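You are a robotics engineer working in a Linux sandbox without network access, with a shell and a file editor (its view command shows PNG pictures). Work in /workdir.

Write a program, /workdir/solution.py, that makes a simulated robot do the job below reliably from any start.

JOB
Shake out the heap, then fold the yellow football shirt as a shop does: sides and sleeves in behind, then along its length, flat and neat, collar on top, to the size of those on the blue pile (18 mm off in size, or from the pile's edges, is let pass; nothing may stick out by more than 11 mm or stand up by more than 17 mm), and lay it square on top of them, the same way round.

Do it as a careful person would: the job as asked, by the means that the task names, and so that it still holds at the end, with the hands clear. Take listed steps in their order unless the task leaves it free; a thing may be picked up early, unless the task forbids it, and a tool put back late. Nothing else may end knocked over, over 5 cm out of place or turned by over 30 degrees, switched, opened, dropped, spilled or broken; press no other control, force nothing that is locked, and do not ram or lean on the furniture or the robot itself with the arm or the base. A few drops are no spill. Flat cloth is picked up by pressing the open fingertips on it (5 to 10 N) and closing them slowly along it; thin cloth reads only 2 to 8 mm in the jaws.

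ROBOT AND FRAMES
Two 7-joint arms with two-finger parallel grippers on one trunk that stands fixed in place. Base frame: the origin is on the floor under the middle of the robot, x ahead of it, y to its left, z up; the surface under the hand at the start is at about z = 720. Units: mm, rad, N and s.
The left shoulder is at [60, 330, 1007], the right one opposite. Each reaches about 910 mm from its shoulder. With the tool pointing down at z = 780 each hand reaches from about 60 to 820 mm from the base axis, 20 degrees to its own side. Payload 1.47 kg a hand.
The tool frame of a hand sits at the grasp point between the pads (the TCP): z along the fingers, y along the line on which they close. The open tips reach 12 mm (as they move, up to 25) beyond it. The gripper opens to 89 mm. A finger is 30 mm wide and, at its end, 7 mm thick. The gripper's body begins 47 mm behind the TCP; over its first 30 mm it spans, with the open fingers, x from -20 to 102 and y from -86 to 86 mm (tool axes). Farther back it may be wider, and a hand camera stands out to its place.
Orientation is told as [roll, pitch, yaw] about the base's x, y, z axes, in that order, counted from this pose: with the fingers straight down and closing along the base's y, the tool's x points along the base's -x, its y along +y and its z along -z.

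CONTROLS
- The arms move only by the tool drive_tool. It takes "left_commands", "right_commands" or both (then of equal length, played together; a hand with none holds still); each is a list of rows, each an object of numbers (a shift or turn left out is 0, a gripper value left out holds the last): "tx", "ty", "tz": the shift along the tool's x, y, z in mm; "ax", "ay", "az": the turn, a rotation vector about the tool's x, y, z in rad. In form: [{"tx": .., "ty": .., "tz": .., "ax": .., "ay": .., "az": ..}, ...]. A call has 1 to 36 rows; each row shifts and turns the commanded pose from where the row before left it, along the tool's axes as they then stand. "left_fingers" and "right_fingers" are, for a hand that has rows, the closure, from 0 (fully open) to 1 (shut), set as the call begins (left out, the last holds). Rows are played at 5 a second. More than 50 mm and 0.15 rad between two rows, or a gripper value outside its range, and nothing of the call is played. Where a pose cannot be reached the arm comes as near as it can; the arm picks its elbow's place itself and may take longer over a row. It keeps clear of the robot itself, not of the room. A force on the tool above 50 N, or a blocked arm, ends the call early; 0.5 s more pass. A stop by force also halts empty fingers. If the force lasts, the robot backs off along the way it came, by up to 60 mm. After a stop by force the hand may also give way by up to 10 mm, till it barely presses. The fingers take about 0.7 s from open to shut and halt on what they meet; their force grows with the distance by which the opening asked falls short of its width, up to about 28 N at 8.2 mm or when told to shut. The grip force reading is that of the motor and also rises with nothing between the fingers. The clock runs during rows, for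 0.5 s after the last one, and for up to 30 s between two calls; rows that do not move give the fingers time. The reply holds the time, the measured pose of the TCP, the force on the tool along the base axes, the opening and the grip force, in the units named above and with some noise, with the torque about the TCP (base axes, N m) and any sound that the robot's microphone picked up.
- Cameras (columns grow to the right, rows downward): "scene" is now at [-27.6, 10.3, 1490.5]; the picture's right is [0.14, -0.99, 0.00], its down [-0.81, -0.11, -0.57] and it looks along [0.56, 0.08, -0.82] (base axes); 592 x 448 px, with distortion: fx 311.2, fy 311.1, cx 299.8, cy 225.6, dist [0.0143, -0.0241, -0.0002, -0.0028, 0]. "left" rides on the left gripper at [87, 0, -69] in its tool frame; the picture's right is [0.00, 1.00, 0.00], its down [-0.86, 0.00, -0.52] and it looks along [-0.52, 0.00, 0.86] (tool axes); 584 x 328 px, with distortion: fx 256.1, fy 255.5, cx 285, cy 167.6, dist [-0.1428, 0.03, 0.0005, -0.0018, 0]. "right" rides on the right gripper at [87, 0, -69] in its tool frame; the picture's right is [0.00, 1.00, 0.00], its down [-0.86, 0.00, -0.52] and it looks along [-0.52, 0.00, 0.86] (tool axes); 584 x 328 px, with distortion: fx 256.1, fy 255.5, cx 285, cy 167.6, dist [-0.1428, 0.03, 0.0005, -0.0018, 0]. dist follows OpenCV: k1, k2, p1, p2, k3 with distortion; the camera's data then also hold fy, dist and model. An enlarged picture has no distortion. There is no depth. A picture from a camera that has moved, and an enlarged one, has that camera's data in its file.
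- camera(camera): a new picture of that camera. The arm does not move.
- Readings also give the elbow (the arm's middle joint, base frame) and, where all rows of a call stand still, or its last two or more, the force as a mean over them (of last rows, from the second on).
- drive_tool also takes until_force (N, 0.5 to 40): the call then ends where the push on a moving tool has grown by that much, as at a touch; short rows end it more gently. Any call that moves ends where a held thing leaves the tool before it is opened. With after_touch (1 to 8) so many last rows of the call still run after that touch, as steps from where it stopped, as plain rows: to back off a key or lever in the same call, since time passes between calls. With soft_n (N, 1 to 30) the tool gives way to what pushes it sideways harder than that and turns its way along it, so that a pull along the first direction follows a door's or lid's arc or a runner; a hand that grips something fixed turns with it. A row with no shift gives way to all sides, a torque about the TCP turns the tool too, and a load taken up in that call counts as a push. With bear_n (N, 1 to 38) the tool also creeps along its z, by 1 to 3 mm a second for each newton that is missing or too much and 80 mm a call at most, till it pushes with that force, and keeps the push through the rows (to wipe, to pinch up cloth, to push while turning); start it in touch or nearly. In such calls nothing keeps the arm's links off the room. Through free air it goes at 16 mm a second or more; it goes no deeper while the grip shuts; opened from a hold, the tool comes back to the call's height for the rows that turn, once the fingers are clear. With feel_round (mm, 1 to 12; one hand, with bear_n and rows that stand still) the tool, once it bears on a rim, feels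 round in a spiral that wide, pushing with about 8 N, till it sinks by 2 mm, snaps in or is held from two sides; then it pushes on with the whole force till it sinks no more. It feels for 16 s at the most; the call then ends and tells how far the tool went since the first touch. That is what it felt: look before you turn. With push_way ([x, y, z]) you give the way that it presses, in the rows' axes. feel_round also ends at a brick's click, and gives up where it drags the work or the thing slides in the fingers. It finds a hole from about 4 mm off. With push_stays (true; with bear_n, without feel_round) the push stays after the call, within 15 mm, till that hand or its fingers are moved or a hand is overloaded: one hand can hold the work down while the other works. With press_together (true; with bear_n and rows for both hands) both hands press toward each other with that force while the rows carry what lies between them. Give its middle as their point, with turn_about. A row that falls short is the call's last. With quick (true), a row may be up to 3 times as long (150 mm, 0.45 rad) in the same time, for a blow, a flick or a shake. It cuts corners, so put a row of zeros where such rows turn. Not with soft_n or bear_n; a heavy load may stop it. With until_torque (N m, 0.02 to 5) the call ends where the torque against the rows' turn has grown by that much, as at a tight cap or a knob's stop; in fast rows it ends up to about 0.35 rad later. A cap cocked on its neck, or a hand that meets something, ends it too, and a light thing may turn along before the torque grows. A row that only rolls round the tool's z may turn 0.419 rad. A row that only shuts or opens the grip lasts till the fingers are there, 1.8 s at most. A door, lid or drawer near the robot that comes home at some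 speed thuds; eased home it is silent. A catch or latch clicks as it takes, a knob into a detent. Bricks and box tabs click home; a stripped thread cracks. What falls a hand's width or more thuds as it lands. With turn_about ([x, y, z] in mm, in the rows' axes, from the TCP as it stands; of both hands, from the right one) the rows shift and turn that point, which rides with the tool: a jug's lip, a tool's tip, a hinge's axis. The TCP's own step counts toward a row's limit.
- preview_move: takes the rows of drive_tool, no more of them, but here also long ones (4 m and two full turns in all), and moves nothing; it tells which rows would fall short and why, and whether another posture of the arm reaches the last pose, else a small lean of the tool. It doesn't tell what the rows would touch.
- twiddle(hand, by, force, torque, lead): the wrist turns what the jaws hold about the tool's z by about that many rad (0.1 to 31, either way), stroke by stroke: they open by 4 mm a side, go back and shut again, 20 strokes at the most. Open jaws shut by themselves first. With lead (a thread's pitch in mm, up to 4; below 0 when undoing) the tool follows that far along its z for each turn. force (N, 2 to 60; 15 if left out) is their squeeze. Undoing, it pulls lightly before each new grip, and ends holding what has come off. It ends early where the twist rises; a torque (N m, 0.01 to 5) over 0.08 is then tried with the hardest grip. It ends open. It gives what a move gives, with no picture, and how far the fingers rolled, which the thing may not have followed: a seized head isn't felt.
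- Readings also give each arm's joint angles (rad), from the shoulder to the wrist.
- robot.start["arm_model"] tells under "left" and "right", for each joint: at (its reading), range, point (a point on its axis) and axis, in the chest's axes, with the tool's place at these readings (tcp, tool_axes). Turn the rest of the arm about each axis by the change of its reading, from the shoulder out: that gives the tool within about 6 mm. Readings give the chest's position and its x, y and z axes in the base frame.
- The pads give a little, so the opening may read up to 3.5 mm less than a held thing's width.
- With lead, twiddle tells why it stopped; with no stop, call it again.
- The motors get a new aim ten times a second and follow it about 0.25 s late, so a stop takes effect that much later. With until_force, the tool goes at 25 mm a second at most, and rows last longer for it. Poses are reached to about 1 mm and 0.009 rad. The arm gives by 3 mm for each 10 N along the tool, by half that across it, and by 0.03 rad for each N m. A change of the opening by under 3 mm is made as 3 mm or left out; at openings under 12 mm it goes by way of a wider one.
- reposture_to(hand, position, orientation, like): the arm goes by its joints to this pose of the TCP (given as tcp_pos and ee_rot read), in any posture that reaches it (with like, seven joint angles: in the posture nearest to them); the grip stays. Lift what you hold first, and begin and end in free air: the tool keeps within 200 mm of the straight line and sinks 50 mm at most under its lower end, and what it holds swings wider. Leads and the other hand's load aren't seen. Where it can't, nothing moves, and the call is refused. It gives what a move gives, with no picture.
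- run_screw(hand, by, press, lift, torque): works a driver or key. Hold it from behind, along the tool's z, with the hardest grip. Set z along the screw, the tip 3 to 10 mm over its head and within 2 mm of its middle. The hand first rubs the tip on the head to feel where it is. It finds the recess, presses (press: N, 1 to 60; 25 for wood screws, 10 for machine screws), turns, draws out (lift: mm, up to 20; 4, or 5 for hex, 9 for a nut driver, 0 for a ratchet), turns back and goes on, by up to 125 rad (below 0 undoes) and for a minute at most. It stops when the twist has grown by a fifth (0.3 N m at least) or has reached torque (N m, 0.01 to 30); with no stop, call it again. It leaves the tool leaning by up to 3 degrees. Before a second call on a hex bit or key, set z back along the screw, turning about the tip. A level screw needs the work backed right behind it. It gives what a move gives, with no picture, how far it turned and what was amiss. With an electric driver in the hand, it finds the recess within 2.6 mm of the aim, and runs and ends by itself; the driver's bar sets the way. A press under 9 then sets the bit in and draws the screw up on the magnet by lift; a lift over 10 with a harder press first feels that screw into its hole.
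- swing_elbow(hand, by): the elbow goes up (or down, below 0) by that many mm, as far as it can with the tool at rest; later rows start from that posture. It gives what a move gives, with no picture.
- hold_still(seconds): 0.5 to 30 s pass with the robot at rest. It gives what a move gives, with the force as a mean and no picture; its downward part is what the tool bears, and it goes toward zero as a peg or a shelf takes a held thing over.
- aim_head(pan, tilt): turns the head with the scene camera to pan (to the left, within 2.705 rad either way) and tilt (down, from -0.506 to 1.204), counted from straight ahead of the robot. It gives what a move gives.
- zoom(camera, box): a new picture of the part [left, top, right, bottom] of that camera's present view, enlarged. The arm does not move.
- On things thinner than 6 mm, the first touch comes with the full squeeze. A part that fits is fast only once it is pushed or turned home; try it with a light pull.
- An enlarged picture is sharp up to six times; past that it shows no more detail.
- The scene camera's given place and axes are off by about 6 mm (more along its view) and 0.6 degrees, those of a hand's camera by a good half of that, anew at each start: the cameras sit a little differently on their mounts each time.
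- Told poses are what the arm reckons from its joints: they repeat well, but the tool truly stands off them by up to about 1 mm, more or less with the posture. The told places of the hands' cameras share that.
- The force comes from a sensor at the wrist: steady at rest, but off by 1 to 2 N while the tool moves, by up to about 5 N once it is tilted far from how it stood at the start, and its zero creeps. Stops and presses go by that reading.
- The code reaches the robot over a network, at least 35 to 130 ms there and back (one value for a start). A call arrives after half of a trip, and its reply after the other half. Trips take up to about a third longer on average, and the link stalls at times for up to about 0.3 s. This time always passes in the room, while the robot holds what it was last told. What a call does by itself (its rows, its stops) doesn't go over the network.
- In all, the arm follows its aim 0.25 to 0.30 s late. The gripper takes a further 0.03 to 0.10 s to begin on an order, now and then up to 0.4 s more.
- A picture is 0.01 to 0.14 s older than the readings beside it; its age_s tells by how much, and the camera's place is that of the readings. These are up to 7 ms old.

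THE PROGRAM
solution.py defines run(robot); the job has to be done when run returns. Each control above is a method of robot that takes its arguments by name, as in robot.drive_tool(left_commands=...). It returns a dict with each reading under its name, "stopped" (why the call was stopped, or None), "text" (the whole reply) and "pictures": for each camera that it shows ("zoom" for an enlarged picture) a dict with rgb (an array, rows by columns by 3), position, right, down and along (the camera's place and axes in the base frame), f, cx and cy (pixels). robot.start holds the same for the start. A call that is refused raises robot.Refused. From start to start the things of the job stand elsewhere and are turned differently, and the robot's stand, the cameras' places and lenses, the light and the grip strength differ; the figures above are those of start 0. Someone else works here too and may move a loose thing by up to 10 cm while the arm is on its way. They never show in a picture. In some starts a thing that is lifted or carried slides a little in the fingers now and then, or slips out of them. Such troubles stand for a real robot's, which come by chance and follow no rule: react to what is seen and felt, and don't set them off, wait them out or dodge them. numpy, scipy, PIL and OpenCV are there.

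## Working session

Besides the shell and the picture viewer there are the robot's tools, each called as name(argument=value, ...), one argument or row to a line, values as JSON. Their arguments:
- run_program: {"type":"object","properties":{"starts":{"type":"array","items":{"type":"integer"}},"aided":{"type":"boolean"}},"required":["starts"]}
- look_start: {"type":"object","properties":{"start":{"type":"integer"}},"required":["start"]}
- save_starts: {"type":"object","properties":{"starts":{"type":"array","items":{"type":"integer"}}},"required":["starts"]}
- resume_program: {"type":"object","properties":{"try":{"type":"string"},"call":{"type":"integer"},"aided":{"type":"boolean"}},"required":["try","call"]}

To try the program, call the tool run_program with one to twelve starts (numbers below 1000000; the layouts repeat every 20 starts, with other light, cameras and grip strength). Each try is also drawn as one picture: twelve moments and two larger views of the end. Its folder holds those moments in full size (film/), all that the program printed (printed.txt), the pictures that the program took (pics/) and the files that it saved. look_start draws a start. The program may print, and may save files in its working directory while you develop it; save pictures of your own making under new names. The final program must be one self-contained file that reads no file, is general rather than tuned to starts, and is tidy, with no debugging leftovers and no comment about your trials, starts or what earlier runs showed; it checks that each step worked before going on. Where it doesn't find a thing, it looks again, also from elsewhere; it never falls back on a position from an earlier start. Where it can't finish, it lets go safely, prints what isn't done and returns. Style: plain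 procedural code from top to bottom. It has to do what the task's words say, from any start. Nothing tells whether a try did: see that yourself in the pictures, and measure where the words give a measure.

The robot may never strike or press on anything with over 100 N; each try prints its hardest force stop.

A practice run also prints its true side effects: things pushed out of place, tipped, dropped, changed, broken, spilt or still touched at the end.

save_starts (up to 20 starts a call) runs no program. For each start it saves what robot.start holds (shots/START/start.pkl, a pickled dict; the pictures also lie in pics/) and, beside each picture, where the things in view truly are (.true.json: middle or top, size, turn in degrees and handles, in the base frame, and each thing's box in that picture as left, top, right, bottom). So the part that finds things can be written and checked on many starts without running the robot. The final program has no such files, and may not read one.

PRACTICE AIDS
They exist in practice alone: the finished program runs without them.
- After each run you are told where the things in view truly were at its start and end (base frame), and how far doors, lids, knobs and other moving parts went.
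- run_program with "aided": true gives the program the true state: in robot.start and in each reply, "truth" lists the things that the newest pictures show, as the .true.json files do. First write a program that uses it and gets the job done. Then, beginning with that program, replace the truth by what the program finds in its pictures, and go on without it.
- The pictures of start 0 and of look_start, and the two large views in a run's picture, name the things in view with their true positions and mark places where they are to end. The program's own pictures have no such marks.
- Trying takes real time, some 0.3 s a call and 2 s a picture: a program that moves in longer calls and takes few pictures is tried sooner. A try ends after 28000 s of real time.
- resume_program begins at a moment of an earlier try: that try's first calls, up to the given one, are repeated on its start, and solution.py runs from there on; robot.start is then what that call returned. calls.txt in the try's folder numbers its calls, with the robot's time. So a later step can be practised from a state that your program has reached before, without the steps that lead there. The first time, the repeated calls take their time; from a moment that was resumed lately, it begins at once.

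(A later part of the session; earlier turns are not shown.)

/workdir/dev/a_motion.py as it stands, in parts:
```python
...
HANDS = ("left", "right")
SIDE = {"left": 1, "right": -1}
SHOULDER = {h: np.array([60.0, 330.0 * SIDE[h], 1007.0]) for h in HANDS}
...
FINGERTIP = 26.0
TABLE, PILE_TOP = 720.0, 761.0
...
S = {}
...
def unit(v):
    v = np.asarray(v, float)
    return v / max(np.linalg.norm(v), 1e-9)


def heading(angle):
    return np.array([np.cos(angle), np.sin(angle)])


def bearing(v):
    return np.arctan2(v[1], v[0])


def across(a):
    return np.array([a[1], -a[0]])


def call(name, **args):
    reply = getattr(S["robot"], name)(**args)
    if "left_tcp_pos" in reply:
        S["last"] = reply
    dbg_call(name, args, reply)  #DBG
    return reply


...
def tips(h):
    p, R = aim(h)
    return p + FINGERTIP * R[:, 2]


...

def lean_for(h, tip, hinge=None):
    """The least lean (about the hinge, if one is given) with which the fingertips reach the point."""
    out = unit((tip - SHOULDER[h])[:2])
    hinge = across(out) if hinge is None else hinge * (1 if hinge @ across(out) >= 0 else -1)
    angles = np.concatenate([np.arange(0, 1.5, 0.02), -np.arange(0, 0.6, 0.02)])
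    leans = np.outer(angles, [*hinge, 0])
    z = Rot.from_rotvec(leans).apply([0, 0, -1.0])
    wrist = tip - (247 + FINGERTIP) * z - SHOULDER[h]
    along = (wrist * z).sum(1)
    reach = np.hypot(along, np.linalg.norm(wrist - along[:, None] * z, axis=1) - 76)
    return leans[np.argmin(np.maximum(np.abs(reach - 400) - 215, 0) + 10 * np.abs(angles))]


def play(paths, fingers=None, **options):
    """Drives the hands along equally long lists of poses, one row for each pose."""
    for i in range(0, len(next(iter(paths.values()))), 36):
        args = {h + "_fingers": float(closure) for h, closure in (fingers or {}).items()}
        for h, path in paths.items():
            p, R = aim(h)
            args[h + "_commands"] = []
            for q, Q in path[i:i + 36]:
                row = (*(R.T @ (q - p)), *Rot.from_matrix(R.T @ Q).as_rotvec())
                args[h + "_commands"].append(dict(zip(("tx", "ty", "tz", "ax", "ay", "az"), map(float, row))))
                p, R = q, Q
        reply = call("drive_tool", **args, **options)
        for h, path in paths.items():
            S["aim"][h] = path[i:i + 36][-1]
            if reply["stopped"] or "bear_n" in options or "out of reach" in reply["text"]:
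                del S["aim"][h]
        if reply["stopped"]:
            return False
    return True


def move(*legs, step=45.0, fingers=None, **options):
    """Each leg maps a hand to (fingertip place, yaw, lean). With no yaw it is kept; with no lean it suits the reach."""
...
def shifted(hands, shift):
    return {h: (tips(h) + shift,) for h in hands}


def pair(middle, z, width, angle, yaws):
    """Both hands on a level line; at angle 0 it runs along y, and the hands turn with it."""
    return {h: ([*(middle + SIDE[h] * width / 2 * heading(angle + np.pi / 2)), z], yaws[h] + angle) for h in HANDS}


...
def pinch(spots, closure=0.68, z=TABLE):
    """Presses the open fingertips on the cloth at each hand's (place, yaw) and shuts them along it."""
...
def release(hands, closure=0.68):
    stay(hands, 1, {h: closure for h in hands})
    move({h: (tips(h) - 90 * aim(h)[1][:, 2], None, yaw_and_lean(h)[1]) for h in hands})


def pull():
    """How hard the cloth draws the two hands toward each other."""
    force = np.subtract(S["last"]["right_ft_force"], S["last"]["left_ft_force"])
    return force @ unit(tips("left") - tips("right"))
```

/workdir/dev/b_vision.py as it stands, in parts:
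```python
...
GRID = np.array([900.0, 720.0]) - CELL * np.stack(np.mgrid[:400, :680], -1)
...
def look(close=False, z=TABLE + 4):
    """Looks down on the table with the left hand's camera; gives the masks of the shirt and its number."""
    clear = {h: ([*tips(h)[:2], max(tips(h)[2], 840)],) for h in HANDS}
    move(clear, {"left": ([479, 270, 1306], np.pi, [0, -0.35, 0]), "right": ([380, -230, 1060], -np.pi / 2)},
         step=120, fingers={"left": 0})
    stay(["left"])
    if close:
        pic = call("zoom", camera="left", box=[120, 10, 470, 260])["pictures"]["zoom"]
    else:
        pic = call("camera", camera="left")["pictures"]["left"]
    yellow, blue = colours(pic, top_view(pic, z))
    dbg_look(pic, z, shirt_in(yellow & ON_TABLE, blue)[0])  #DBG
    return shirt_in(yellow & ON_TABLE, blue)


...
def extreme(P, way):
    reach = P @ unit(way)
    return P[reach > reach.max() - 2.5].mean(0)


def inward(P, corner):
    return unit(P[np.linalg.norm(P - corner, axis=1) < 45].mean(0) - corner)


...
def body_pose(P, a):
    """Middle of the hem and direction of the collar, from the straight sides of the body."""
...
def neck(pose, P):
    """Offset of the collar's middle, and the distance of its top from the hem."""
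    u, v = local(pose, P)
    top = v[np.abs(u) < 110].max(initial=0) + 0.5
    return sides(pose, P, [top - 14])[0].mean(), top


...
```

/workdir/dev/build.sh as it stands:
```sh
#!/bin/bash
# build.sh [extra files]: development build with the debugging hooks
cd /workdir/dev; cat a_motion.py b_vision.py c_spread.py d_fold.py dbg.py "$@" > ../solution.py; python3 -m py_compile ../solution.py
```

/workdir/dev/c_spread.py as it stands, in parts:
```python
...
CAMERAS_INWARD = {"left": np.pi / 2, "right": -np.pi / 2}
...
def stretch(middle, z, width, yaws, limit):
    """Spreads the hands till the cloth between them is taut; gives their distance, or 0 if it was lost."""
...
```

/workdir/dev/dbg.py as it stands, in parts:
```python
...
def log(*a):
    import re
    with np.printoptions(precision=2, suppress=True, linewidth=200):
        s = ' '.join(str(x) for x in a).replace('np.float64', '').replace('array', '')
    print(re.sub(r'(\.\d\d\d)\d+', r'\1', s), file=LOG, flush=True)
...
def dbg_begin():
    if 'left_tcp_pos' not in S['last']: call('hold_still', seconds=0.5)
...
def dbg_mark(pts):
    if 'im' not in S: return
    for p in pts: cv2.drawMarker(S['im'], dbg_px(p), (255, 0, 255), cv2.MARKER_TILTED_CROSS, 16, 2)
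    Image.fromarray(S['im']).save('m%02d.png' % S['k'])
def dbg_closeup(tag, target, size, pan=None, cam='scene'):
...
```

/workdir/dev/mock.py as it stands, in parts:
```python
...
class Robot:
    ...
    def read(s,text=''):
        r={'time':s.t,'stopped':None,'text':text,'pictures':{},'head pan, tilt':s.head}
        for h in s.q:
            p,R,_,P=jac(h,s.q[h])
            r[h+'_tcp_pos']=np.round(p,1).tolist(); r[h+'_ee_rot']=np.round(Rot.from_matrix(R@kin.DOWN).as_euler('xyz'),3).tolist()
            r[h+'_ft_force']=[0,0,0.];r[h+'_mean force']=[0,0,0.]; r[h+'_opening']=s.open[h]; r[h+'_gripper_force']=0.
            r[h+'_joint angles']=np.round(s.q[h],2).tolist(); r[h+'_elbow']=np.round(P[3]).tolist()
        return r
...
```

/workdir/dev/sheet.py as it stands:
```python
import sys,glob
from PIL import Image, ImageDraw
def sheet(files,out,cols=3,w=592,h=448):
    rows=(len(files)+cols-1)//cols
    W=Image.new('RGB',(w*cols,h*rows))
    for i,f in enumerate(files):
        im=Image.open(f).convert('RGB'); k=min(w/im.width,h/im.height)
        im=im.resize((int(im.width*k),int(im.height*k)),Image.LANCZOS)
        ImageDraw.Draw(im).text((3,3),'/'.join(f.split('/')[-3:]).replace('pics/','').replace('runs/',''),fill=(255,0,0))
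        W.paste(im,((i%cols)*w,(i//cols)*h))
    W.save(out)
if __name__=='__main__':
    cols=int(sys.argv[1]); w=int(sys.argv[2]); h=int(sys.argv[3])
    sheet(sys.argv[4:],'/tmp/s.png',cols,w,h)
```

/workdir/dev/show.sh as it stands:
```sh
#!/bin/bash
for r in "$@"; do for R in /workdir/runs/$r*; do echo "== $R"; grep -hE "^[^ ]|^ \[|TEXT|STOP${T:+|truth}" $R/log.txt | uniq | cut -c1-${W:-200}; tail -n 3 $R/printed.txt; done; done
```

```bash
cd /workdir/dev; cut -c1-200 ../runs/030_start0/log.txt | tail -60; python3 sheet.py 3 600 450 ../runs/030_start0/c_*.png ../runs/030_start0/m*.png
```

```text
        l [754.2, 204.0, 752.9] [0.015, 0.073, -3.14] F [-0.9, 0.6, 0.8] o 3.6 q [0.201, 1.044, -0.037, 1.086, 0.042, 0.937, 0.162] e [334.1, 276.3, 1109.0]
        r [232.4, 201.4, 755.5] [-0.075, -0.007, -3.138] F [0.9, 0.1, -0.3] o 4.3 q [0.593, 0.721, 0.709, 1.908, -0.67, 0.689, 1.681] e [225.9, -176.9, 1200.9]
  #22 camera {'camera': 'scene'}
        truth [[676.0, 55.0, 722.0], [347.0, 76.0, 722.0], [227.0, 203.0, 735.0], [771.0, 203.0, 729.0]] neck [496.0, 293.0, 738.0] open 0.52 top 749.0
  #23 zoom {'camera': 'scene', 'box': [185, 121, 434, 310]}
        truth [[676.0, 55.0, 722.0], [347.0, 76.0, 722.0], [227.0, 204.0, 735.0], [771.0, 203.0, 729.0]] neck [496.0, 293.0, 738.0] open 0.52 top 749.0
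  #24 t=138.9 r=496 drive_tool {'left_commands': 5, 'right_commands': 5} 
        l [755.7, 318.5, 754.3] [0.0, 0.04, 3.142] F [-1.9, -0.3, 1.2] o 3.6 q [0.063, 1.031, -0.08, 1.096, 0.084, 0.977, -0.021] e [338.1, 316.9, 1111.9]
        r [232.4, 307.3, 753.2] [-0.419, -0.002, -3.14] F [1.4, -0.1, 0.0] o 4.3 q [0.716, 0.883, 0.606, 1.738, -0.838, 0.335, 1.801] e [231.8, -141.1, 1159.1]
  #25 t=141.0 r=506 drive_tool {'left_fingers': 0.68, 'right_fingers': 0.68, 'left_commands': 1, 'right_commands': 1} 
        l [755.9, 319.5, 754.0] [-0.002, 0.035, -3.142] F [-0.1, -0.1, 0.2] o 28.4 q [0.063, 1.038, -0.082, 1.084, 0.082, 0.988, -0.021] e [338.8, 316.9, 1111.0]
        r [232.0, 307.4, 753.0] [-0.426, -0.005, -3.138] F [0.0, 0.0, -0.3] o 28.4 q [0.712, 0.885, 0.606, 1.742, -0.84, 0.325, 1.801] e [232.9, -140.8, 1159.1]
  #26 t=142.2 r=512 drive_tool {'left_commands': 2, 'right_commands': 2} 
        l [752.6, 319.0, 844.3] [-0.002, 0.035, -3.142] F [0.3, 0.0, 0.3] o 28.8 q [0.065, 0.901, -0.086, 1.065, 0.072, 1.143, -0.016] e [322.0, 316.8, 1148.0]
        r [232.3, 270.6, 834.9] [-0.422, -0.003, -3.14] F [-0.2, 0.0, -0.4] o 28.4 q [0.52, 0.653, 0.784, 1.932, -0.7, 0.398, 1.71] e [222.0, -195.1, 1217.1]
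  #27 t=143.2 r=513 drive_tool {'left_fingers': 0.0, 'left_commands': 8, 'right_commands': 8, 'quick': True} 
        l [752.1, 319.0, 858.3] [0.002, 0.049, -3.139] F [0.1, 0.0, -0.1] o 88.3 q [0.065, 0.869, -0.086, 1.084, 0.073, 1.141, -0.016] e [317.0, 318.1, 1156.0]
        r [231.8, 275.8, 845.8] [-0.249, -0.003, -3.139] F [-0.3, 0.1, -0.5] o 28.4 q [0.574, 0.703, 0.831, 1.749, -0.639, 0.723, 1.663] e [221.1, -179.9, 1207.2]
        TEXT 27 ['right hand out of reach, approached as far as the arm can: row 2 (row 2: the arm would meet the other arm; short by 13.0 mm and 0.209 rad)']
  #28 t=144.1 r=514 drive_tool {'left_commands': 1} 
        l [752.1, 319.2, 857.8] [0.002, 0.049, -3.139] F [-0.1, 0.1, -0.1] o 88.3 q [0.065, 0.869, -0.086, 1.084, 0.073, 1.141, -0.017] e [317.0, 318.1, 1156.0]
  #29 zoom {'camera': 'left', 'box': [120, 10, 470, 260]}
        truth [[684.0, 84.0, 722.0], [346.0, 86.0, 722.0], [252.0, 334.0, 726.0], [767.0, 331.0, 729.0]] neck [495.0, 328.0, 729.0] open 0.54 top 765.0
look 2 call 29 t 144.1
pose (([651.2 ,  87.31]), ([-0.07,  1.  ])) ((43.759), (248.786))
  #30 t=146.0 r=516 drive_tool {'left_fingers': 0.68, 'right_fingers': 0.68, 'left_commands': 5, 'right_commands': 5, 'quick': True} 
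        l [681.1, 143.6, 879.3] [-0.002, 0.009, -3.088] F [4.2, 1.2, -0.3] o 28.4 q [0.34, 0.693, -0.068, 1.312, 0.042, 1.131, 0.323] e [276.1, 257.0, 1198.9]
        r [518.4, 135.7, 876.5] [-0.059, 0.012, -3.093] F [-4.2, -0.8, 0.0] o 28.4 q [0.264, 0.834, 0.792, 1.332, -0.576, 1.161, 1.035] e [284.1, -231.1, 1177.0]
        TEXT 30 ['left hand out of reach, approached as far as the arm can: row 4 (row 4: the arm would meet the other arm; short by 50.0 mm and 0.017 rad)', 'right hand out of reach, approached as fa
  #31 t=146.7 r=517 drive_tool {'left_commands': 4, 'right_commands': 4} STOP stopped in row 1 (left hand): the arm was blocked (hand on the other arm); the commanded pose is now the measured one
        l [680.8, 143.2, 879.4] [-0.002, 0.002, -3.087] F [0.9, -0.2, 0.1] o 28.4 q [0.339, 0.698, -0.066, 1.302, 0.045, 1.141, 0.323] e [276.9, 257.0, 1198.0]
        r [518.9, 135.2, 876.6] [-0.058, 0.017, -3.093] F [-1.1, 0.0, -0.6] o 28.4 q [0.264, 0.831, 0.791, 1.335, -0.579, 1.157, 1.037] e [283.1, -231.2, 1176.9]
        TEXT 31 ['left hand out of reach, approached as far as the arm can: row 1 (row 1: the arm would meet the other arm; short by 24.0 mm and 0.0 rad)', 'right hand out of reach, approached as far 
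  #32 t=148.0 r=518 drive_tool {'left_commands': 3, 'right_commands': 3, 'bear_n': 6} 
        l [681.2, 143.6, 870.7] [-0.002, 0.005, -3.088] F [0.1, 0.0, 0.0] o 28.4 q [0.339, 0.703, -0.068, 1.321, 0.044, 1.115, 0.323] e [277.0, 257.0, 1196.9]
        r [518.3, 136.4, 867.4] [-0.058, 0.014, -3.093] F [0.0, -0.1, -0.2] o 28.4 q [0.269, 0.843, 0.784, 1.339, -0.583, 1.145, 1.038] e [284.9, -229.9, 1173.9]
        TEXT 32 ['stops so far: 1']
  #33 t=149.6 r=519 drive_tool {'left_fingers': 1.0, 'right_fingers': 1.0, 'left_commands': 2, 'right_commands': 2, 'bear_n': 6} 
        l [681.3, 143.9, 866.1] [-0.002, 0.007, -3.087] F [-0.1, 0.1, -0.1] o 0.0 q [0.339, 0.707, -0.068, 1.325, 0.044, 1.105, 0.323] e [278.0, 257.0, 1195.9]
        r [518.6, 136.5, 858.9] [-0.058, 0.014, -3.093] F [0.0, 0.0, -0.3] o 0.0 q [0.271, 0.853, 0.775, 1.346, -0.586, 1.127, 1.042] e [287.0, -228.9, 1170.9]
        TEXT 33 ['stops so far: 1']
  #34 t=150.9 r=519 drive_tool {'left_fingers': 0.68, 'right_fingers': 0.68, 'left_commands': 1, 'right_commands': 1} 
        l [681.2, 143.9, 866.2] [-0.002, 0.007, -3.087] F [-0.1, 0.1, -0.2] o 28.0 q [0.339, 0.707, -0.068, 1.326, 0.044, 1.105, 0.323] e [278.0, 257.0, 1195.9]
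        r [518.6, 136.5, 858.9] [-0.058, 0.012, -3.093] F [-0.2, -0.1, -0.3] o 28.0 q [0.271, 0.853, 0.775, 1.346, -0.586, 1.127, 1.042] e [287.0, -228.9, 1170.9]
        TEXT 34 ['stops so far: 1']
  #35 t=152.7 r=521 drive_tool {'left_commands': 2, 'right_commands': 2} 
        l [680.7, 144.0, 955.8] [-0.002, 0.007, -3.087] F [-0.1, 0.0, -0.3] o 28.0 q [0.335, 0.653, -0.066, 1.157, 0.038, 1.328, 0.326] e [269.1, 260.9, 1207.9]
        r [517.5, 131.4, 948.1] [-0.058, 0.012, -3.091] F [0.1, 0.1, -0.3] o 28.0 q [0.281, 0.756, 0.801, 1.23, -0.506, 1.309, 0.99] e [268.1, -230.9, 1195.2]
        TEXT 35 ['stops so far: 1']
  #36 t=155.9 r=523 drive_tool {'left_fingers': 0.0, 'left_commands': 7, 'right_commands': 7, 'quick': True} 
        l [470.6, 269.3, 1328.8] [0.002, 0.353, 3.14] F [0.5, 0.3, 0.1] o 88.8 q [0.309, -0.197, -0.094, 1.276, -0.091, 1.716, 0.183] e [54.9, 337.2, 1305.0]
        r [380.6, -229.9, 1086.4] [-0.002, 0.002, -1.573] F [0.0, -0.1, -0.4] o 28.0 q [-0.36, -0.56, 0.482, 2.143, 0.251, 1.51, -1.529] e [-40.0, -266.2, 1279.9]
        TEXT 36 ['stops so far: 1']
  #37 t=157.6 r=524 drive_tool {'left_commands': 1} 
        l [469.3, 269.8, 1330.3] [0.002, 0.354, 3.14] F [0.5, 0.2, 0.0] o 88.8 q [0.309, -0.201, -0.094, 1.272, -0.091, 1.721, 0.182] e [54.9, 337.2, 1305.0]
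        TEXT 37 ['stops so far: 1']
  #38 zoom {'camera': 'left', 'box': [120, 10, 470, 260]}
        truth [[684.0, 84.0, 722.0], [346.0, 86.0, 722.0], [252.0, 334.0, 726.0], [767.0, 331.0, 729.0]] neck [495.0, 328.0, 729.0] open 0.54 top 765.0
look 3 call 38 t 157.6
pose (([506.92,  73.92]), ([-0.02,  1.  ])) ((-54.862), (273.629)) 93776
```

View /tmp/s.png

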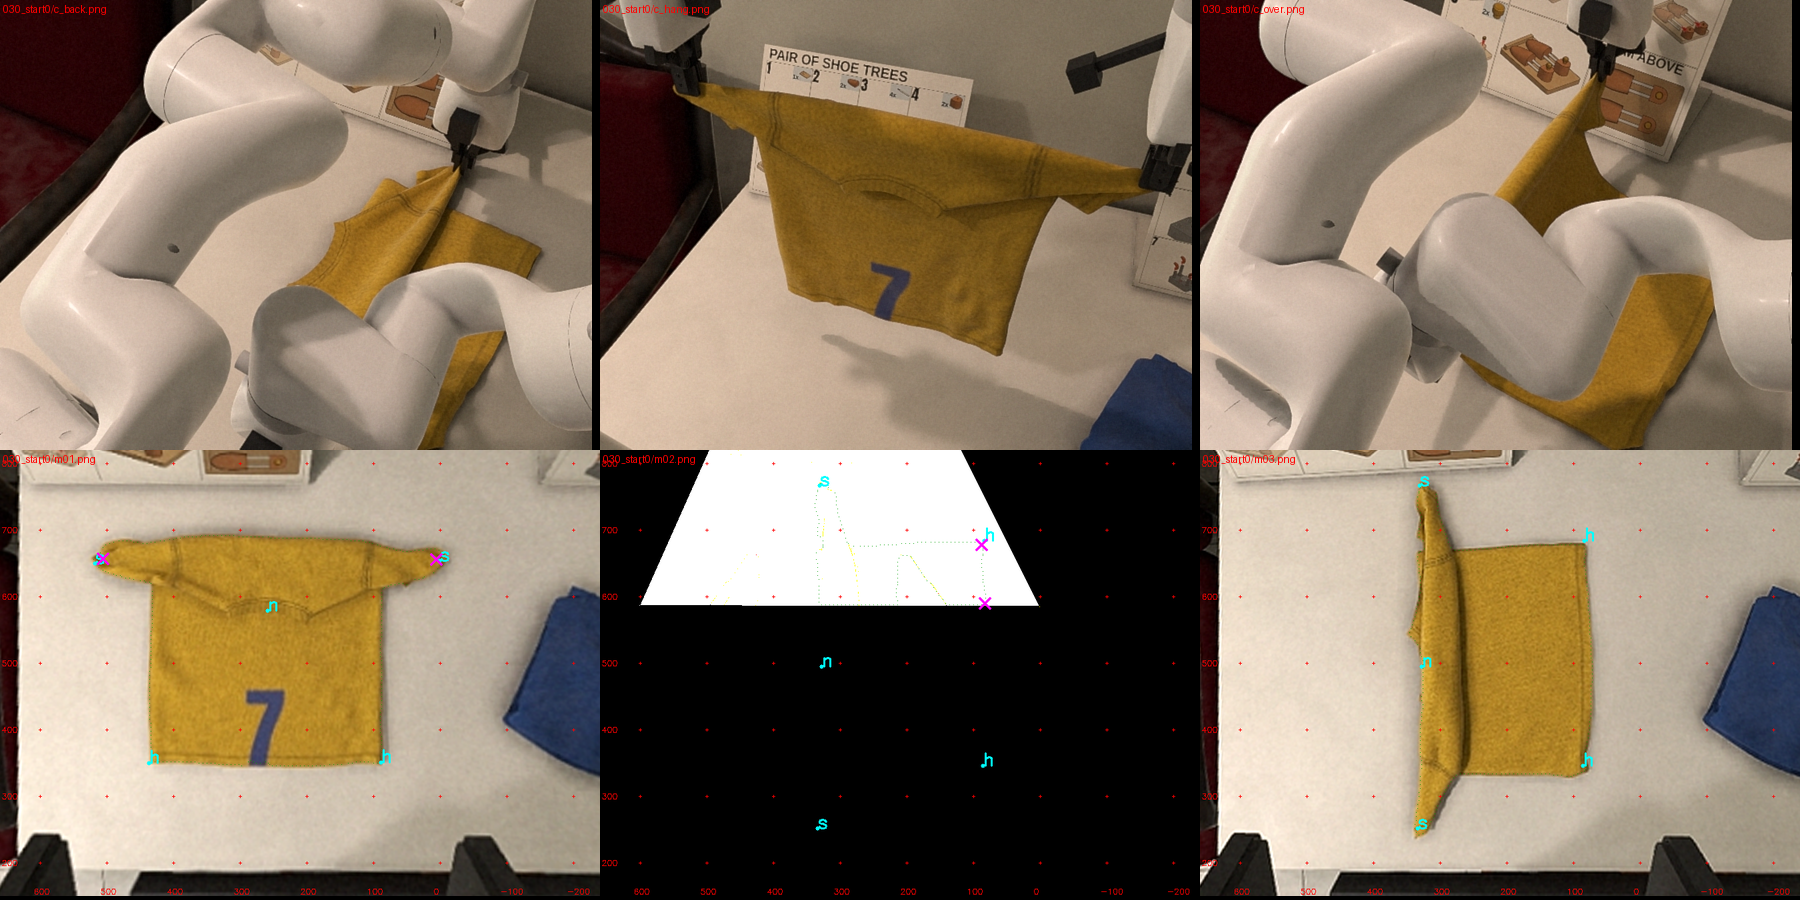

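```bash
cd /workdir/dev; python3 - <<'EOF'
s=open('a_motion.py').read()
old=s[s.index("def lean_for"):s.index("def play")]
new='''def lean_for(h, tip, hinge=None):
    """The least lean (about the hinge, if given) with which the fingertips reach the point, clear of the other arm."""
    out = unit((tip - SHOULDER[h])[:2])
    hinge = across(out) if hinge is None else hinge * (1 if hinge @ across(out) >= 0 else -1)
    wanted = np.clip((-SIDE[h] * tip[1] - 160) / 350, 0, 0.8) * np.clip((520 - tip[0]) / 200, 0, 1) * (hinge @ across(out))
    angles = np.arange(-30, 75) * 0.02
    leans = np.outer(angles, [*hinge, 0])
    z = Rot.from_rotvec(leans).apply([0, 0, -1.0])
    wrist = tip - (247 + FINGERTIP) * z - SHOULDER[h]
    along = (wrist * z).sum(1)
    reach = np.hypot(along, np.linalg.norm(wrist - along[:, None] * z, axis=1) - 76)
    return leans[np.argmin(np.maximum(np.abs(reach - 400) - 215, 0) + 10 * np.abs(angles - wanted))]


'''
open('a_motion.py','w').write(s.replace(old,new))
EOF
cat > e23.py <<'EOF'

T_YAWS = {"left": 1.5 * np.pi, "right": -0.5 * np.pi}

def lift_hem(P, pose, final, height, yaws, pan):
    """final: pose of the shirt at the end"""
    corners = {h: extreme(P, SIDE[h] * across(pose[1]) * (1 if pose[1][1] > 0.7 else -1) - 1.5 * pose[1]) for h in HANDS}
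    dbg_mark(corners.values())
    middle = (corners['left'] + corners['right']) / 2
    way = unit(corners['left'] - corners['right'])
    angle = bearing(way) - np.pi / 2
    spots = {h: (corners[h] - 15 * SIDE[h] * way + 10 * pose[1], yaws[h] + angle) for h in HANDS}
    if pinch(spots):
        up = ((45, 100), (150, 230), (270, 330), (370, height))
        move(*(pair(middle + v * pose[1], TABLE + z, 304, angle, yaws) for v, z in up), step=35)
        dbg_closeup('apex%d' % S['k'], [*(middle + 370 * pose[1]), 850], 750, pan)
        down = ((230, 330), (100, 220), (0, 90), (-40, 25), (-50, 9))
        move(*(pair(middle + v * pose[1], TABLE + z, 304, angle, yaws) for v, z in down), step=35)
    release(HANDS)

def run(robot):
    S.update(robot=robot, last=robot.start, aim={})
    dbg_begin()
    P = GRID[look()[0]]
    pose = body_pose(P, heading(0))
    lift_hem(P, pose, None, 385, CAMERAS_INWARD, 0.35)
    P = GRID[look(True)[0]]
    ends = {h: extreme(P, [0.2, SIDE[h]]) for h in HANDS}
    spots = {h: (p + 13 * inward(P, p), T_YAWS[h]) for h, p in ends.items()}
    dbg_mark([s[0] for s in spots.values()])
    log(pinch(spots))
    middle = np.array([497, 200])
    move(shifted(HANDS, [0, 0, 120]), pair(middle, 1150, 470, 0, T_YAWS), step=80)
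    width = stretch(middle, 1150, 470, T_YAWS, 540)
    log('width', width)
    call("aim_head", pan=0.35, tilt=0.75)
    dbg_closeup('hang', [497, 200, 1000], 750)
    width -= 14
    move(*(pair(np.array([497, 200 - 220 * k]), 1150, width, -np.pi / 2 * k, T_YAWS) for k in (0.25, 0.5, 0.75, 1)), step=40)
    move(*(pair(np.array([497, y]), TABLE + z, width, -np.pi / 2, T_YAWS) for y, z in ((-20, 350), (60, 270), (270, 70), (335, 16))), step=40)
    release(HANDS)
    P = GRID[look(True)[0]]
    pose = body_pose(P, heading(np.pi / 2))
    log('pose', pose, neck(pose, P))
    lift_hem(P, pose, None, 385, T_YAWS, 0.55)
    P = GRID[look(True)[0]]
    pose = body_pose(P, heading(np.pi / 2))
    log('pose', pose, neck(pose, P), len(P) * 4)
EOF
./build.sh e23.py; python3 mock.py 0 ../runs/026_start0/v05.png ../runs/026_start0/v05.png ../runs/026_start13/v10.png
```

```text
call 34  right FAST joint 0.64 at [263. 137. 928.]
done 50 calls 67 s
```

resume_program(
  try="026_start0",
  call=55,
  aided=true,
)

```text
start 0: the program ran to its end; ended at 171 s after 40 calls; force stops 0; side effects: none; picture: runs/031_start0/film.png
truly, at the start (base frame, mm): yellow football shirt middle [451.0, 50.0, 755.0], its own corners (two of the hem, then the upper outer ends) [[532.0, 45.0, 722.0], [456.0, 27.0, 721.0], [434.0, 148.0, 721.0], [512.0, -23.0, 723.0]], the middle of its top edge [360.0, 103.0, 721.0], 17% lying open; folded blue shirt middle [477.0, -218.0, 751.0], turned -115.0 degrees; folded blue shirt middle [471.0, -220.0, 730.0], turned -118.0 degrees
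truly, at the end (base frame, mm): yellow football shirt middle [509.0, 235.0, 726.0], its own corners (two of the hem, then the upper outer ends) [[681.0, -3.0, 722.0], [335.0, 6.0, 725.0], [297.0, 344.0, 728.0], [745.0, 332.0, 727.0]], the middle of its top edge [508.0, 269.0, 726.0], 74% lying open; folded blue shirt middle [477.0, -218.0, 751.0], turned -115.0 degrees; folded blue shirt middle [471.0, -220.0, 730.0], turned -118.0 degrees
solution.py:647: RuntimeWarning: divide by zero encountered in scalar divide
  im = np.clip(im * (190.0 / np.median(im[100:600].max(2))), 0, 255).astype(np.uint8)
solution.py:647: RuntimeWarning: invalid value encountered in multiply
  im = np.clip(im * (190.0 / np.median(im[100:600].max(2))), 0, 255).astype(np.uint8)
solution.py:647: RuntimeWarning: invalid value encountered in cast
  im = np.clip(im * (190.0 / np.median(im[100:600].max(2))), 0, 255).astype(np.uint8)
```

```bash
cd /workdir/dev; T=1 ./show.sh 031; python3 sheet.py 4 500 375 ../runs/031_start0/c_*.png ../runs/031_start0/m*.png
```

```text
== /workdir/runs/031_start0
        truth [[350.0, 437.0, 722.0], [351.0, 89.0, 731.0], [654.0, 1.0, 736.0], [650.0, 518.0, 737.0]] neck [579.0, 259.0, 726.0] open 0.71 top 746.0
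look 1 call 3 t 106.0
        truth [[716.0, 432.0, 1103.0], [719.0, 84.0, 1094.0], [700.0, 70.0, 730.0], [693.0, 464.0, 721.0]] neck [724.0, 239.0, 722.0] open 0.16 top 1115.0
        truth [[716.0, 432.0, 1103.0], [719.0, 84.0, 1094.0], [700.0, 70.0, 729.0], [693.0, 464.0, 721.0]] neck [724.0, 239.0, 722.0] open 0.16 top 1115.0
        truth [[285.0, 436.0, 728.0], [283.0, 88.0, 731.0], [647.0, 52.0, 728.0], [642.0, 475.0, 721.0]] neck [731.0, 250.0, 721.0] open 0.89 top 754.0
look 2 call 17 t 134.2
True
width 498
        truth [[491.0, 382.0, 801.0], [484.0, 35.0, 797.0], [497.0, -29.0, 1144.0], [500.0, 452.0, 1144.0]] neck [519.0, 200.0, 1089.0] open 0.13 top 1166.0
        TEXT 32 ['right hand out of reach, approached as far as the arm can: row 1 (row 1: the arm would meet the other arm; short by 13.0 mm and 0.052 rad)']
        truth [[681.0, -3.0, 722.0], [335.0, 6.0, 725.0], [297.0, 344.0, 728.0], [745.0, 332.0, 727.0]] neck [508.0, 269.0, 726.0] open 0.74 top 746.0
look 3 call 34 t 162.8
pose (([597.3 ,  46.87]), ([0.27, 0.96])) ((20.130), (330.504))
  #35 t=165.8 r=249 drive_tool {'left_fingers': 0.68, 'right_fingers': 0.68, 'left_commands': 5, 'right_commands': 5, 'quick': True} STOP stopped in row 4 (left hand): the arm was blocked (arm near th
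        TEXT 35 ['left hand out of reach, approached as far as the arm can: row 4 (row 4: the arm would meet the other arm; short by 60.0 mm and 0.035 rad)', 'right hand out of reach, approached as fa
        TEXT 36 ['stops so far: 1']
        TEXT 37 ['stops so far: 1']
        TEXT 38 ['stops so far: 1']
        TEXT 39 ['stops so far: 1']
        truth [[681.0, -3.0, 722.0], [335.0, 6.0, 725.0], [297.0, 344.0, 728.0], [745.0, 332.0, 727.0]] neck [508.0, 269.0, 726.0] open 0.74 top 746.0
look 4 call 40 t 171.0
pose (([501.28,   4.  ]), ([0.03, 1.  ])) ((16.679), (358.899)) 132400
  im = np.clip(im * (190.0 / np.median(im[100:600].max(2))), 0, 255).astype(np.uint8)
solution.py:647: RuntimeWarning: invalid value encountered in cast
  im = np.clip(im * (190.0 / np.median(im[100:600].max(2))), 0, 255).astype(np.uint8)
```

View /tmp/s.png

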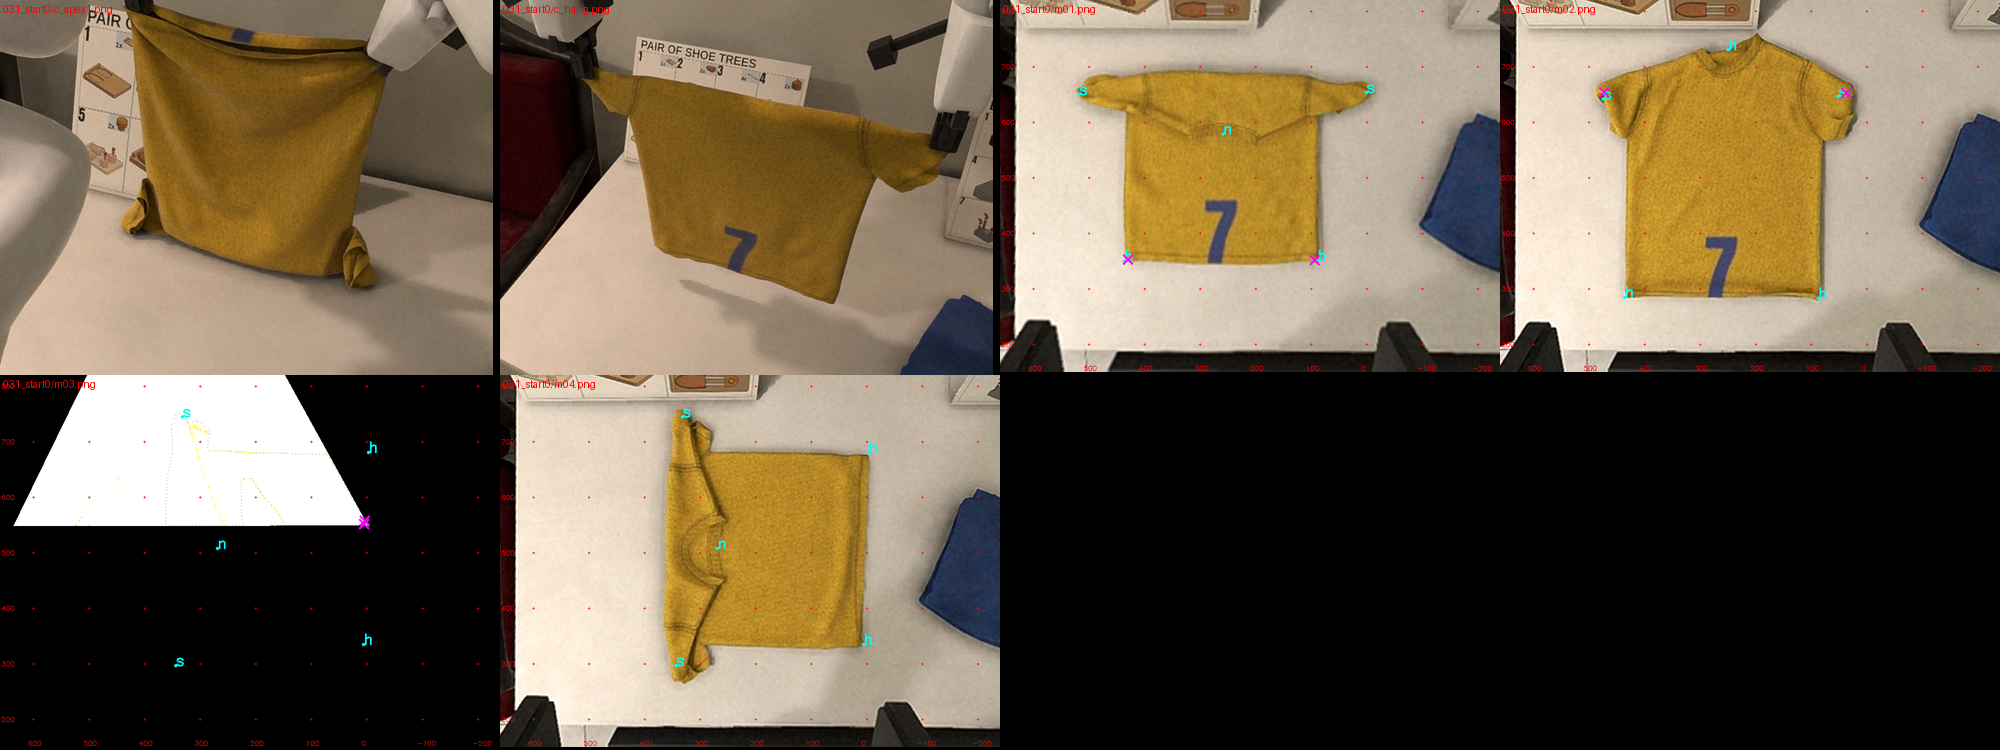

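```bash
cd /workdir/dev; ls ../runs/018_start0 ../runs/019_start0 ../runs/020_start0 | tr '\n' ' '; for n in 018 020; do echo; awk '/^def run/{f=1} f' ../runs/${n}_start0/solution.py | cut -c1-220; done; grep -A3 "#3[012] " ../runs/031_start0/log.txt | cut -c1-200; python3 sheet.py 4 500 375 ../runs/018_start0/[cmv]*.png ../runs/020_start0/v*.png
```

```text
../runs/018_start0: calls.txt film film.png log.txt m01_b.png pics printed.txt solution.py v01_b.png  ../runs/019_start0: c_far1.png calls.txt film film.png log.txt m01_b.png pics printed.txt solution.py v01_b.png  ../runs/020_start0: calls.txt film film.png log.txt m01_laid.png m02_flat.png m03_side.png m04_side.png pics printed.txt solution.py v01_laid.png v02_flat.png v03_side.png v04_side.png 
def run(robot):
    begin(robot)
    t=S['last']['time']
    d=np.array([0,1.])
    if t>140:
        S['pref']={'left':np.pi,'right':-np.pi}
        pinch({'left':(np.array([708.,-22]),d),'right':(np.array([400.,-24]),d)})
        p={h:tips(h) for h in HANDS}
        for dy,z in ((-10,750),(-50,775),(-70,775),(-70,770)):
            move({h:at_tip(h,[p[h][0],p[h][1]+dy,z],S['yaw'][h]) for h in HANDS},step=15)
        move({h:at_tip(h,[p[h][0],p[h][1]-50,740],S['yaw'][h]) for h in HANDS},step=15)
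    elif t>110:
        B=np.array([297.,312]); D=np.array([328.,12])
        pinch({'right':(D,np.array([1.,0])),'left':(B,unit([0.87,0.5]))},0.65)
        w=np.linalg.norm((tips('left')-tips('right'))[:2]); log('w',w)
        yl,yr=S['yaw']['left'],S['yaw']['right']
        a0=np.arctan2(D[0]-B[0],B[1]-D[1])
        def P(x,z,a=0.0,y=150):
            e=np.array([-np.sin(a),np.cos(a),0])*w/2
            return {h:at_tip(h,np.array([x,y,z])+SIDE[h]*e,(yl if h=='left' else yr)+a-a0) for h in HANDS}
        move(P(340,800,a0),P(480,1260),step=60)
        move(P(480,1170),P(480,1170),P(480,1260),P(480,1260),P(480,1170),P(480,1170),P(480,1260),step=100)
        call('aim_head',pan=0.3,tilt=0.75)
        call('camera',camera='scene')
        a=-0.18
        move(P(260,1240,a,140),P(260,1170,a,140),P(640,770,a,140),P(680,730,a,140),step=45)
    else:
        w=486
        yl,yr=S['yaw']['left'],S['yaw']['right']
        def P(y,z,a=-np.pi/2,x=505):
            e=np.array([-np.sin(a),np.cos(a),0])*w/2
            return {h:at_tip(h,np.array([x,y,z])+SIDE[h]*e,(yl if h=='left' else yr)+a) for h in HANDS}
        move(P(100,1200,-0.8),P(0,1150),step=60)
        move(P(0,1080),P(250,840),P(300,800),P(290,770),P(255,728),step=35)
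    release(HANDS)
    move({'right':([330,tcp('right')[1]-150,950],)})
    look('b')

def run(robot):
    begin(robot)
    w=370
    def P(x,z,a=0.0,y=170):
        d=np.array([-np.sin(a),np.cos(a),0])*w/2
        return {h:(np.array([x,y,z])+SIDE[h]*d,SIDE[h]*np.pi/2+a) for h in HANDS}
    a=-0.2
    move(P(260,1290,a,225),P(260,1230,a,225),P(640,800,a,225),P(665,760,a,225),step=45)
    release(HANDS)
    look('laid')
    O,a,c=truth_pose(); e=unit(c[0]-c[1]); e=e*np.sign(e[0]); a=np.array([-e[1],e[0]]); pose=(O,a)
    S['pref']={'left':np.pi,'right':-np.pi}
    pinch({h:(spot(pose,SIDE[h]*152,10),a) for h in HANDS})
    pose=(np.array([495.,-35]),np.array([0,1.]))
    move({h:at_tip(h,tips(h)+[0,-10,20],S['yaw'][h]) for h in HANDS},{h:at_tip(h,[*spot(pose,SIDE[h]*153,25),740],SIDE[h]*np.pi) for h in HANDS},{h:at_tip(h,[*spot(pose,SIDE[h]*153,15),728],SIDE[h]*np.pi) for h in HANDS}
    release(HANDS)
    S['pref']={}
    look('flat')
    O,a,c=truth_pose(); pose=(O,a); b=across(a)
    for s in (1,-1):
        grip={'left':(222,325) if s>0 else (225,312),'right':(156,18)}
        pinch({h:(spot(pose,s*u,v),b) for h,(u,v) in grip.items()})
        fold_to({h:spot(pose,s*(2*108-u+12),v) for h,(u,v) in grip.items()})
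        release(HANDS,0.55)
        view,mask=look('side',728)
    strip_pose(mask)
  #30 t=159.1 r=237 drive_tool {'left_fingers': 0.68, 'right_fingers': 0.68, 'left_commands': 1, 'right_commands': 1} 
        l [738.4, 335.5, 757.8] [-0.004, -0.005, -3.138] F [-0.3, -0.1, 0.0] o 28.8 q [0.003, 0.988, -0.017, 1.152, 0.014, 1.007, -0.01] e [334.0, 330.0, 1123.9]
        r [252.2, 324.4, 754.0] [-0.478, 0.131, 3.105] F [-0.1, 0.0, -0.3] o 28.4 q [0.901, 0.85, 0.377, 1.691, -0.937, 0.23, 1.967] e [201.9, -119.9, 1163.9]
  #31 t=160.3 r=243 drive_tool {'left_commands': 2, 'right_commands': 2} 
        l [739.2, 336.3, 847.2] [0.0, -0.007, -3.138] F [0.0, 0.4, 0.3] o 28.8 q [0.0, 0.876, -0.016, 1.087, 0.014, 1.185, -0.012] e [319.1, 330.9, 1154.1]
        r [240.2, 283.4, 833.8] [-0.48, 0.133, 3.105] F [-0.1, -0.1, -0.2] o 28.4 q [0.759, 0.579, 0.515, 1.932, -0.826, 0.272, 1.89] e [186.0, -175.0, 1227.1]
  #32 t=161.9 r=244 drive_tool {'left_fingers': 0.0, 'left_commands': 8, 'right_commands': 8, 'quick': True} 
        l [738.9, 335.7, 861.1] [0.0, -0.007, -3.14] F [0.0, 0.1, -0.2] o 88.3 q [0.0, 0.864, -0.016, 1.068, 0.014, 1.216, -0.012] e [316.8, 331.2, 1156.9]
        r [239.9, 284.3, 846.7] [-0.417, 0.119, 3.114] F [0.1, 0.0, -0.5] o 28.4 q [0.714, 0.579, 0.6, 1.887, -0.726, 0.407, 1.791] e [189.0, -179.1, 1227.9]
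        TEXT 32 ['right hand out of reach, approached as far as the arm can: row 1 (row 1: the arm would meet the other arm; short by 13.0 mm and 0.052 rad)']
```

View /tmp/s.png

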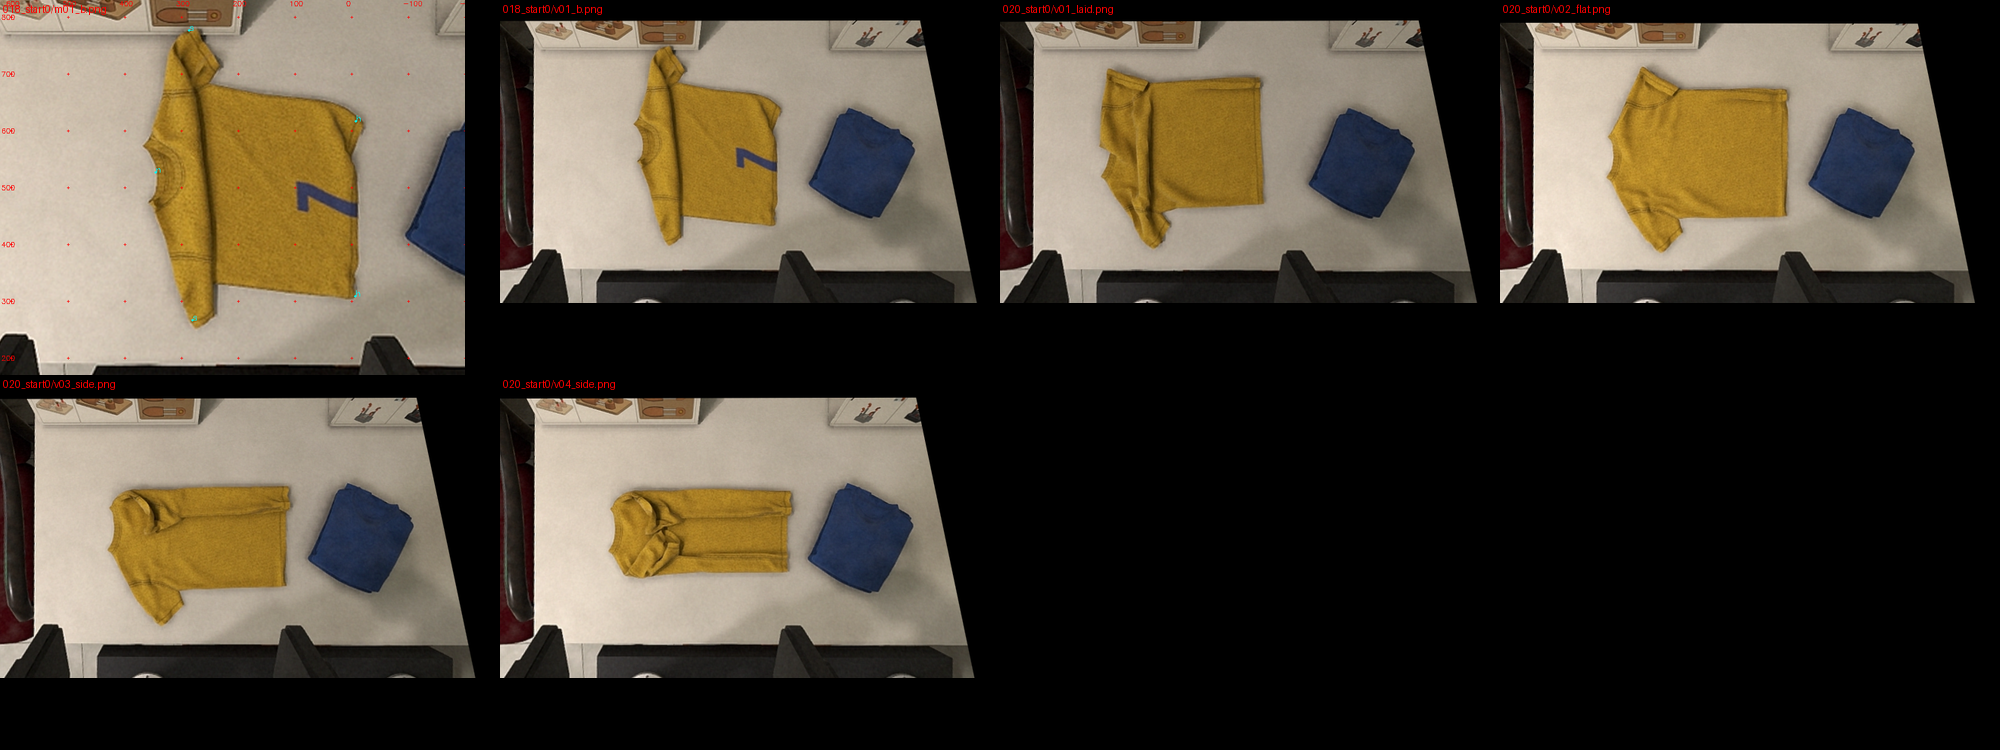

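```bash
cd /workdir/dev; python3 - <<'EOF'
s=open('b_vision.py').read()
s=s.replace('''    clear = {h: ([*tips(h)[:2], max(tips(h)[2], 840)],) for h in HANDS}
''','''    clear = {h: ([*tips(h)[:2], max(tips(h)[2], 840)],) for h in HANDS}
    if tips("right")[1] > 120:
        move({"right": ([tips("right")[0], 100, max(tips("right")[2], 840)],)})
        del clear["right"]
''')
open('b_vision.py','w').write(s)
s=open('dbg.py').read()
s=s.replace("np.median(im[100:600].max(2))","max(20, np.median(im[100:600].max(2)))")
open('dbg.py','w').write(s)
EOF
cat > e24.py <<'EOF'

def run(robot):
    S.update(robot=robot, last=robot.start, aim={})
    dbg_begin()
    yaws = {"left": np.pi, "right": -np.pi}
    log(pinch({'left': (np.array([594., 259]), np.pi), 'right': (np.array([360., 260]), -np.pi)}, 0.76))
    log(S['last']['left_opening'], S['last']['right_opening'])
    move({'left': ([605, 259, 770],), 'right': ([360, 260, 730],)}, step=25)
    dbg_closeup('lift', [600, 260, 760], 600, 0.3)
    move({'left': ([670, 250, 810],)}, {'left': ([715, 240, 770],), 'right': ([310, 240, 732],)},
         {'left': ([722, 230, 735],), 'right': ([285, 230, 732],)}, step=25)
    log('pull', pull())
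    dbg_closeup('open', [520, 240, 730], 750)
    a, b = np.array([503, 230]), np.array([497, 195])
    Y = {h: yaws[h] + np.pi / 2 for h in HANDS}
    Y = {'left': 1.5 * np.pi, 'right': -0.5 * np.pi}
    move(*(pair(a + (b - a) * k, 732, 437, -np.pi / 2 * (1 - k), Y) for k in np.linspace(0, 1, 9)[1:]), step=25)
    log('pull', pull())
    release(HANDS, 0.7)
    look(True)
EOF
./build.sh e24.py; python3 mock.py 0 ../runs/026_start0/v05.png
```

```text
done 17 calls 19 s
```

resume_program(
  try="026_start0",
  call=55,
  aided=true,
)

```text
start 0: the program ran to its end; ended at 131 s after 17 calls; force stops 0; side effects: none; picture: runs/032_start0/film.png
truly, at the start (base frame, mm): yellow football shirt middle [451.0, 50.0, 755.0], its own corners (two of the hem, then the upper outer ends) [[532.0, 45.0, 722.0], [456.0, 27.0, 721.0], [434.0, 148.0, 721.0], [512.0, -23.0, 723.0]], the middle of its top edge [360.0, 103.0, 721.0], 17% lying open; folded blue shirt middle [477.0, -218.0, 751.0], turned -115.0 degrees; folded blue shirt middle [471.0, -220.0, 730.0], turned -118.0 degrees
truly, at the end (base frame, mm): yellow football shirt middle [477.0, 356.0, 729.0], its own corners (two of the hem, then the upper outer ends) [[223.0, 353.0, 722.0], [453.0, 92.0, 731.0], [730.0, 338.0, 732.0], [363.0, 549.0, 734.0]], the middle of its top edge [497.0, 399.0, 731.0], 63% lying open; folded blue shirt middle [477.0, -218.0, 751.0], turned -115.0 degrees; folded blue shirt middle [471.0, -220.0, 730.0], turned -118.0 degrees
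```

```bash
cd /workdir/dev; T=1 ./show.sh 032; python3 sheet.py 3 660 500 ../runs/032_start0/c_*.png ../runs/032_start0/m*.png
```

```text
== /workdir/runs/032_start0
True
2.8 1.5
        truth [[349.0, 433.0, 722.0], [351.0, 97.0, 731.0], [652.0, 4.0, 735.0], [651.0, 516.0, 738.0]] neck [589.0, 259.0, 773.0] open 0.69 top 777.0
pull 0.197
        truth [[354.0, 439.0, 723.0], [351.0, 94.0, 731.0], [674.0, 11.0, 736.0], [631.0, 472.0, 737.0]] neck [706.0, 230.0, 738.0] open 0.76 top 767.0
pull 0.300
        truth [[223.0, 353.0, 722.0], [453.0, 92.0, 731.0], [730.0, 338.0, 732.0], [363.0, 549.0, 734.0]] neck [497.0, 399.0, 731.0] open 0.63 top 767.0
look 1 call 17 t 131.3
```

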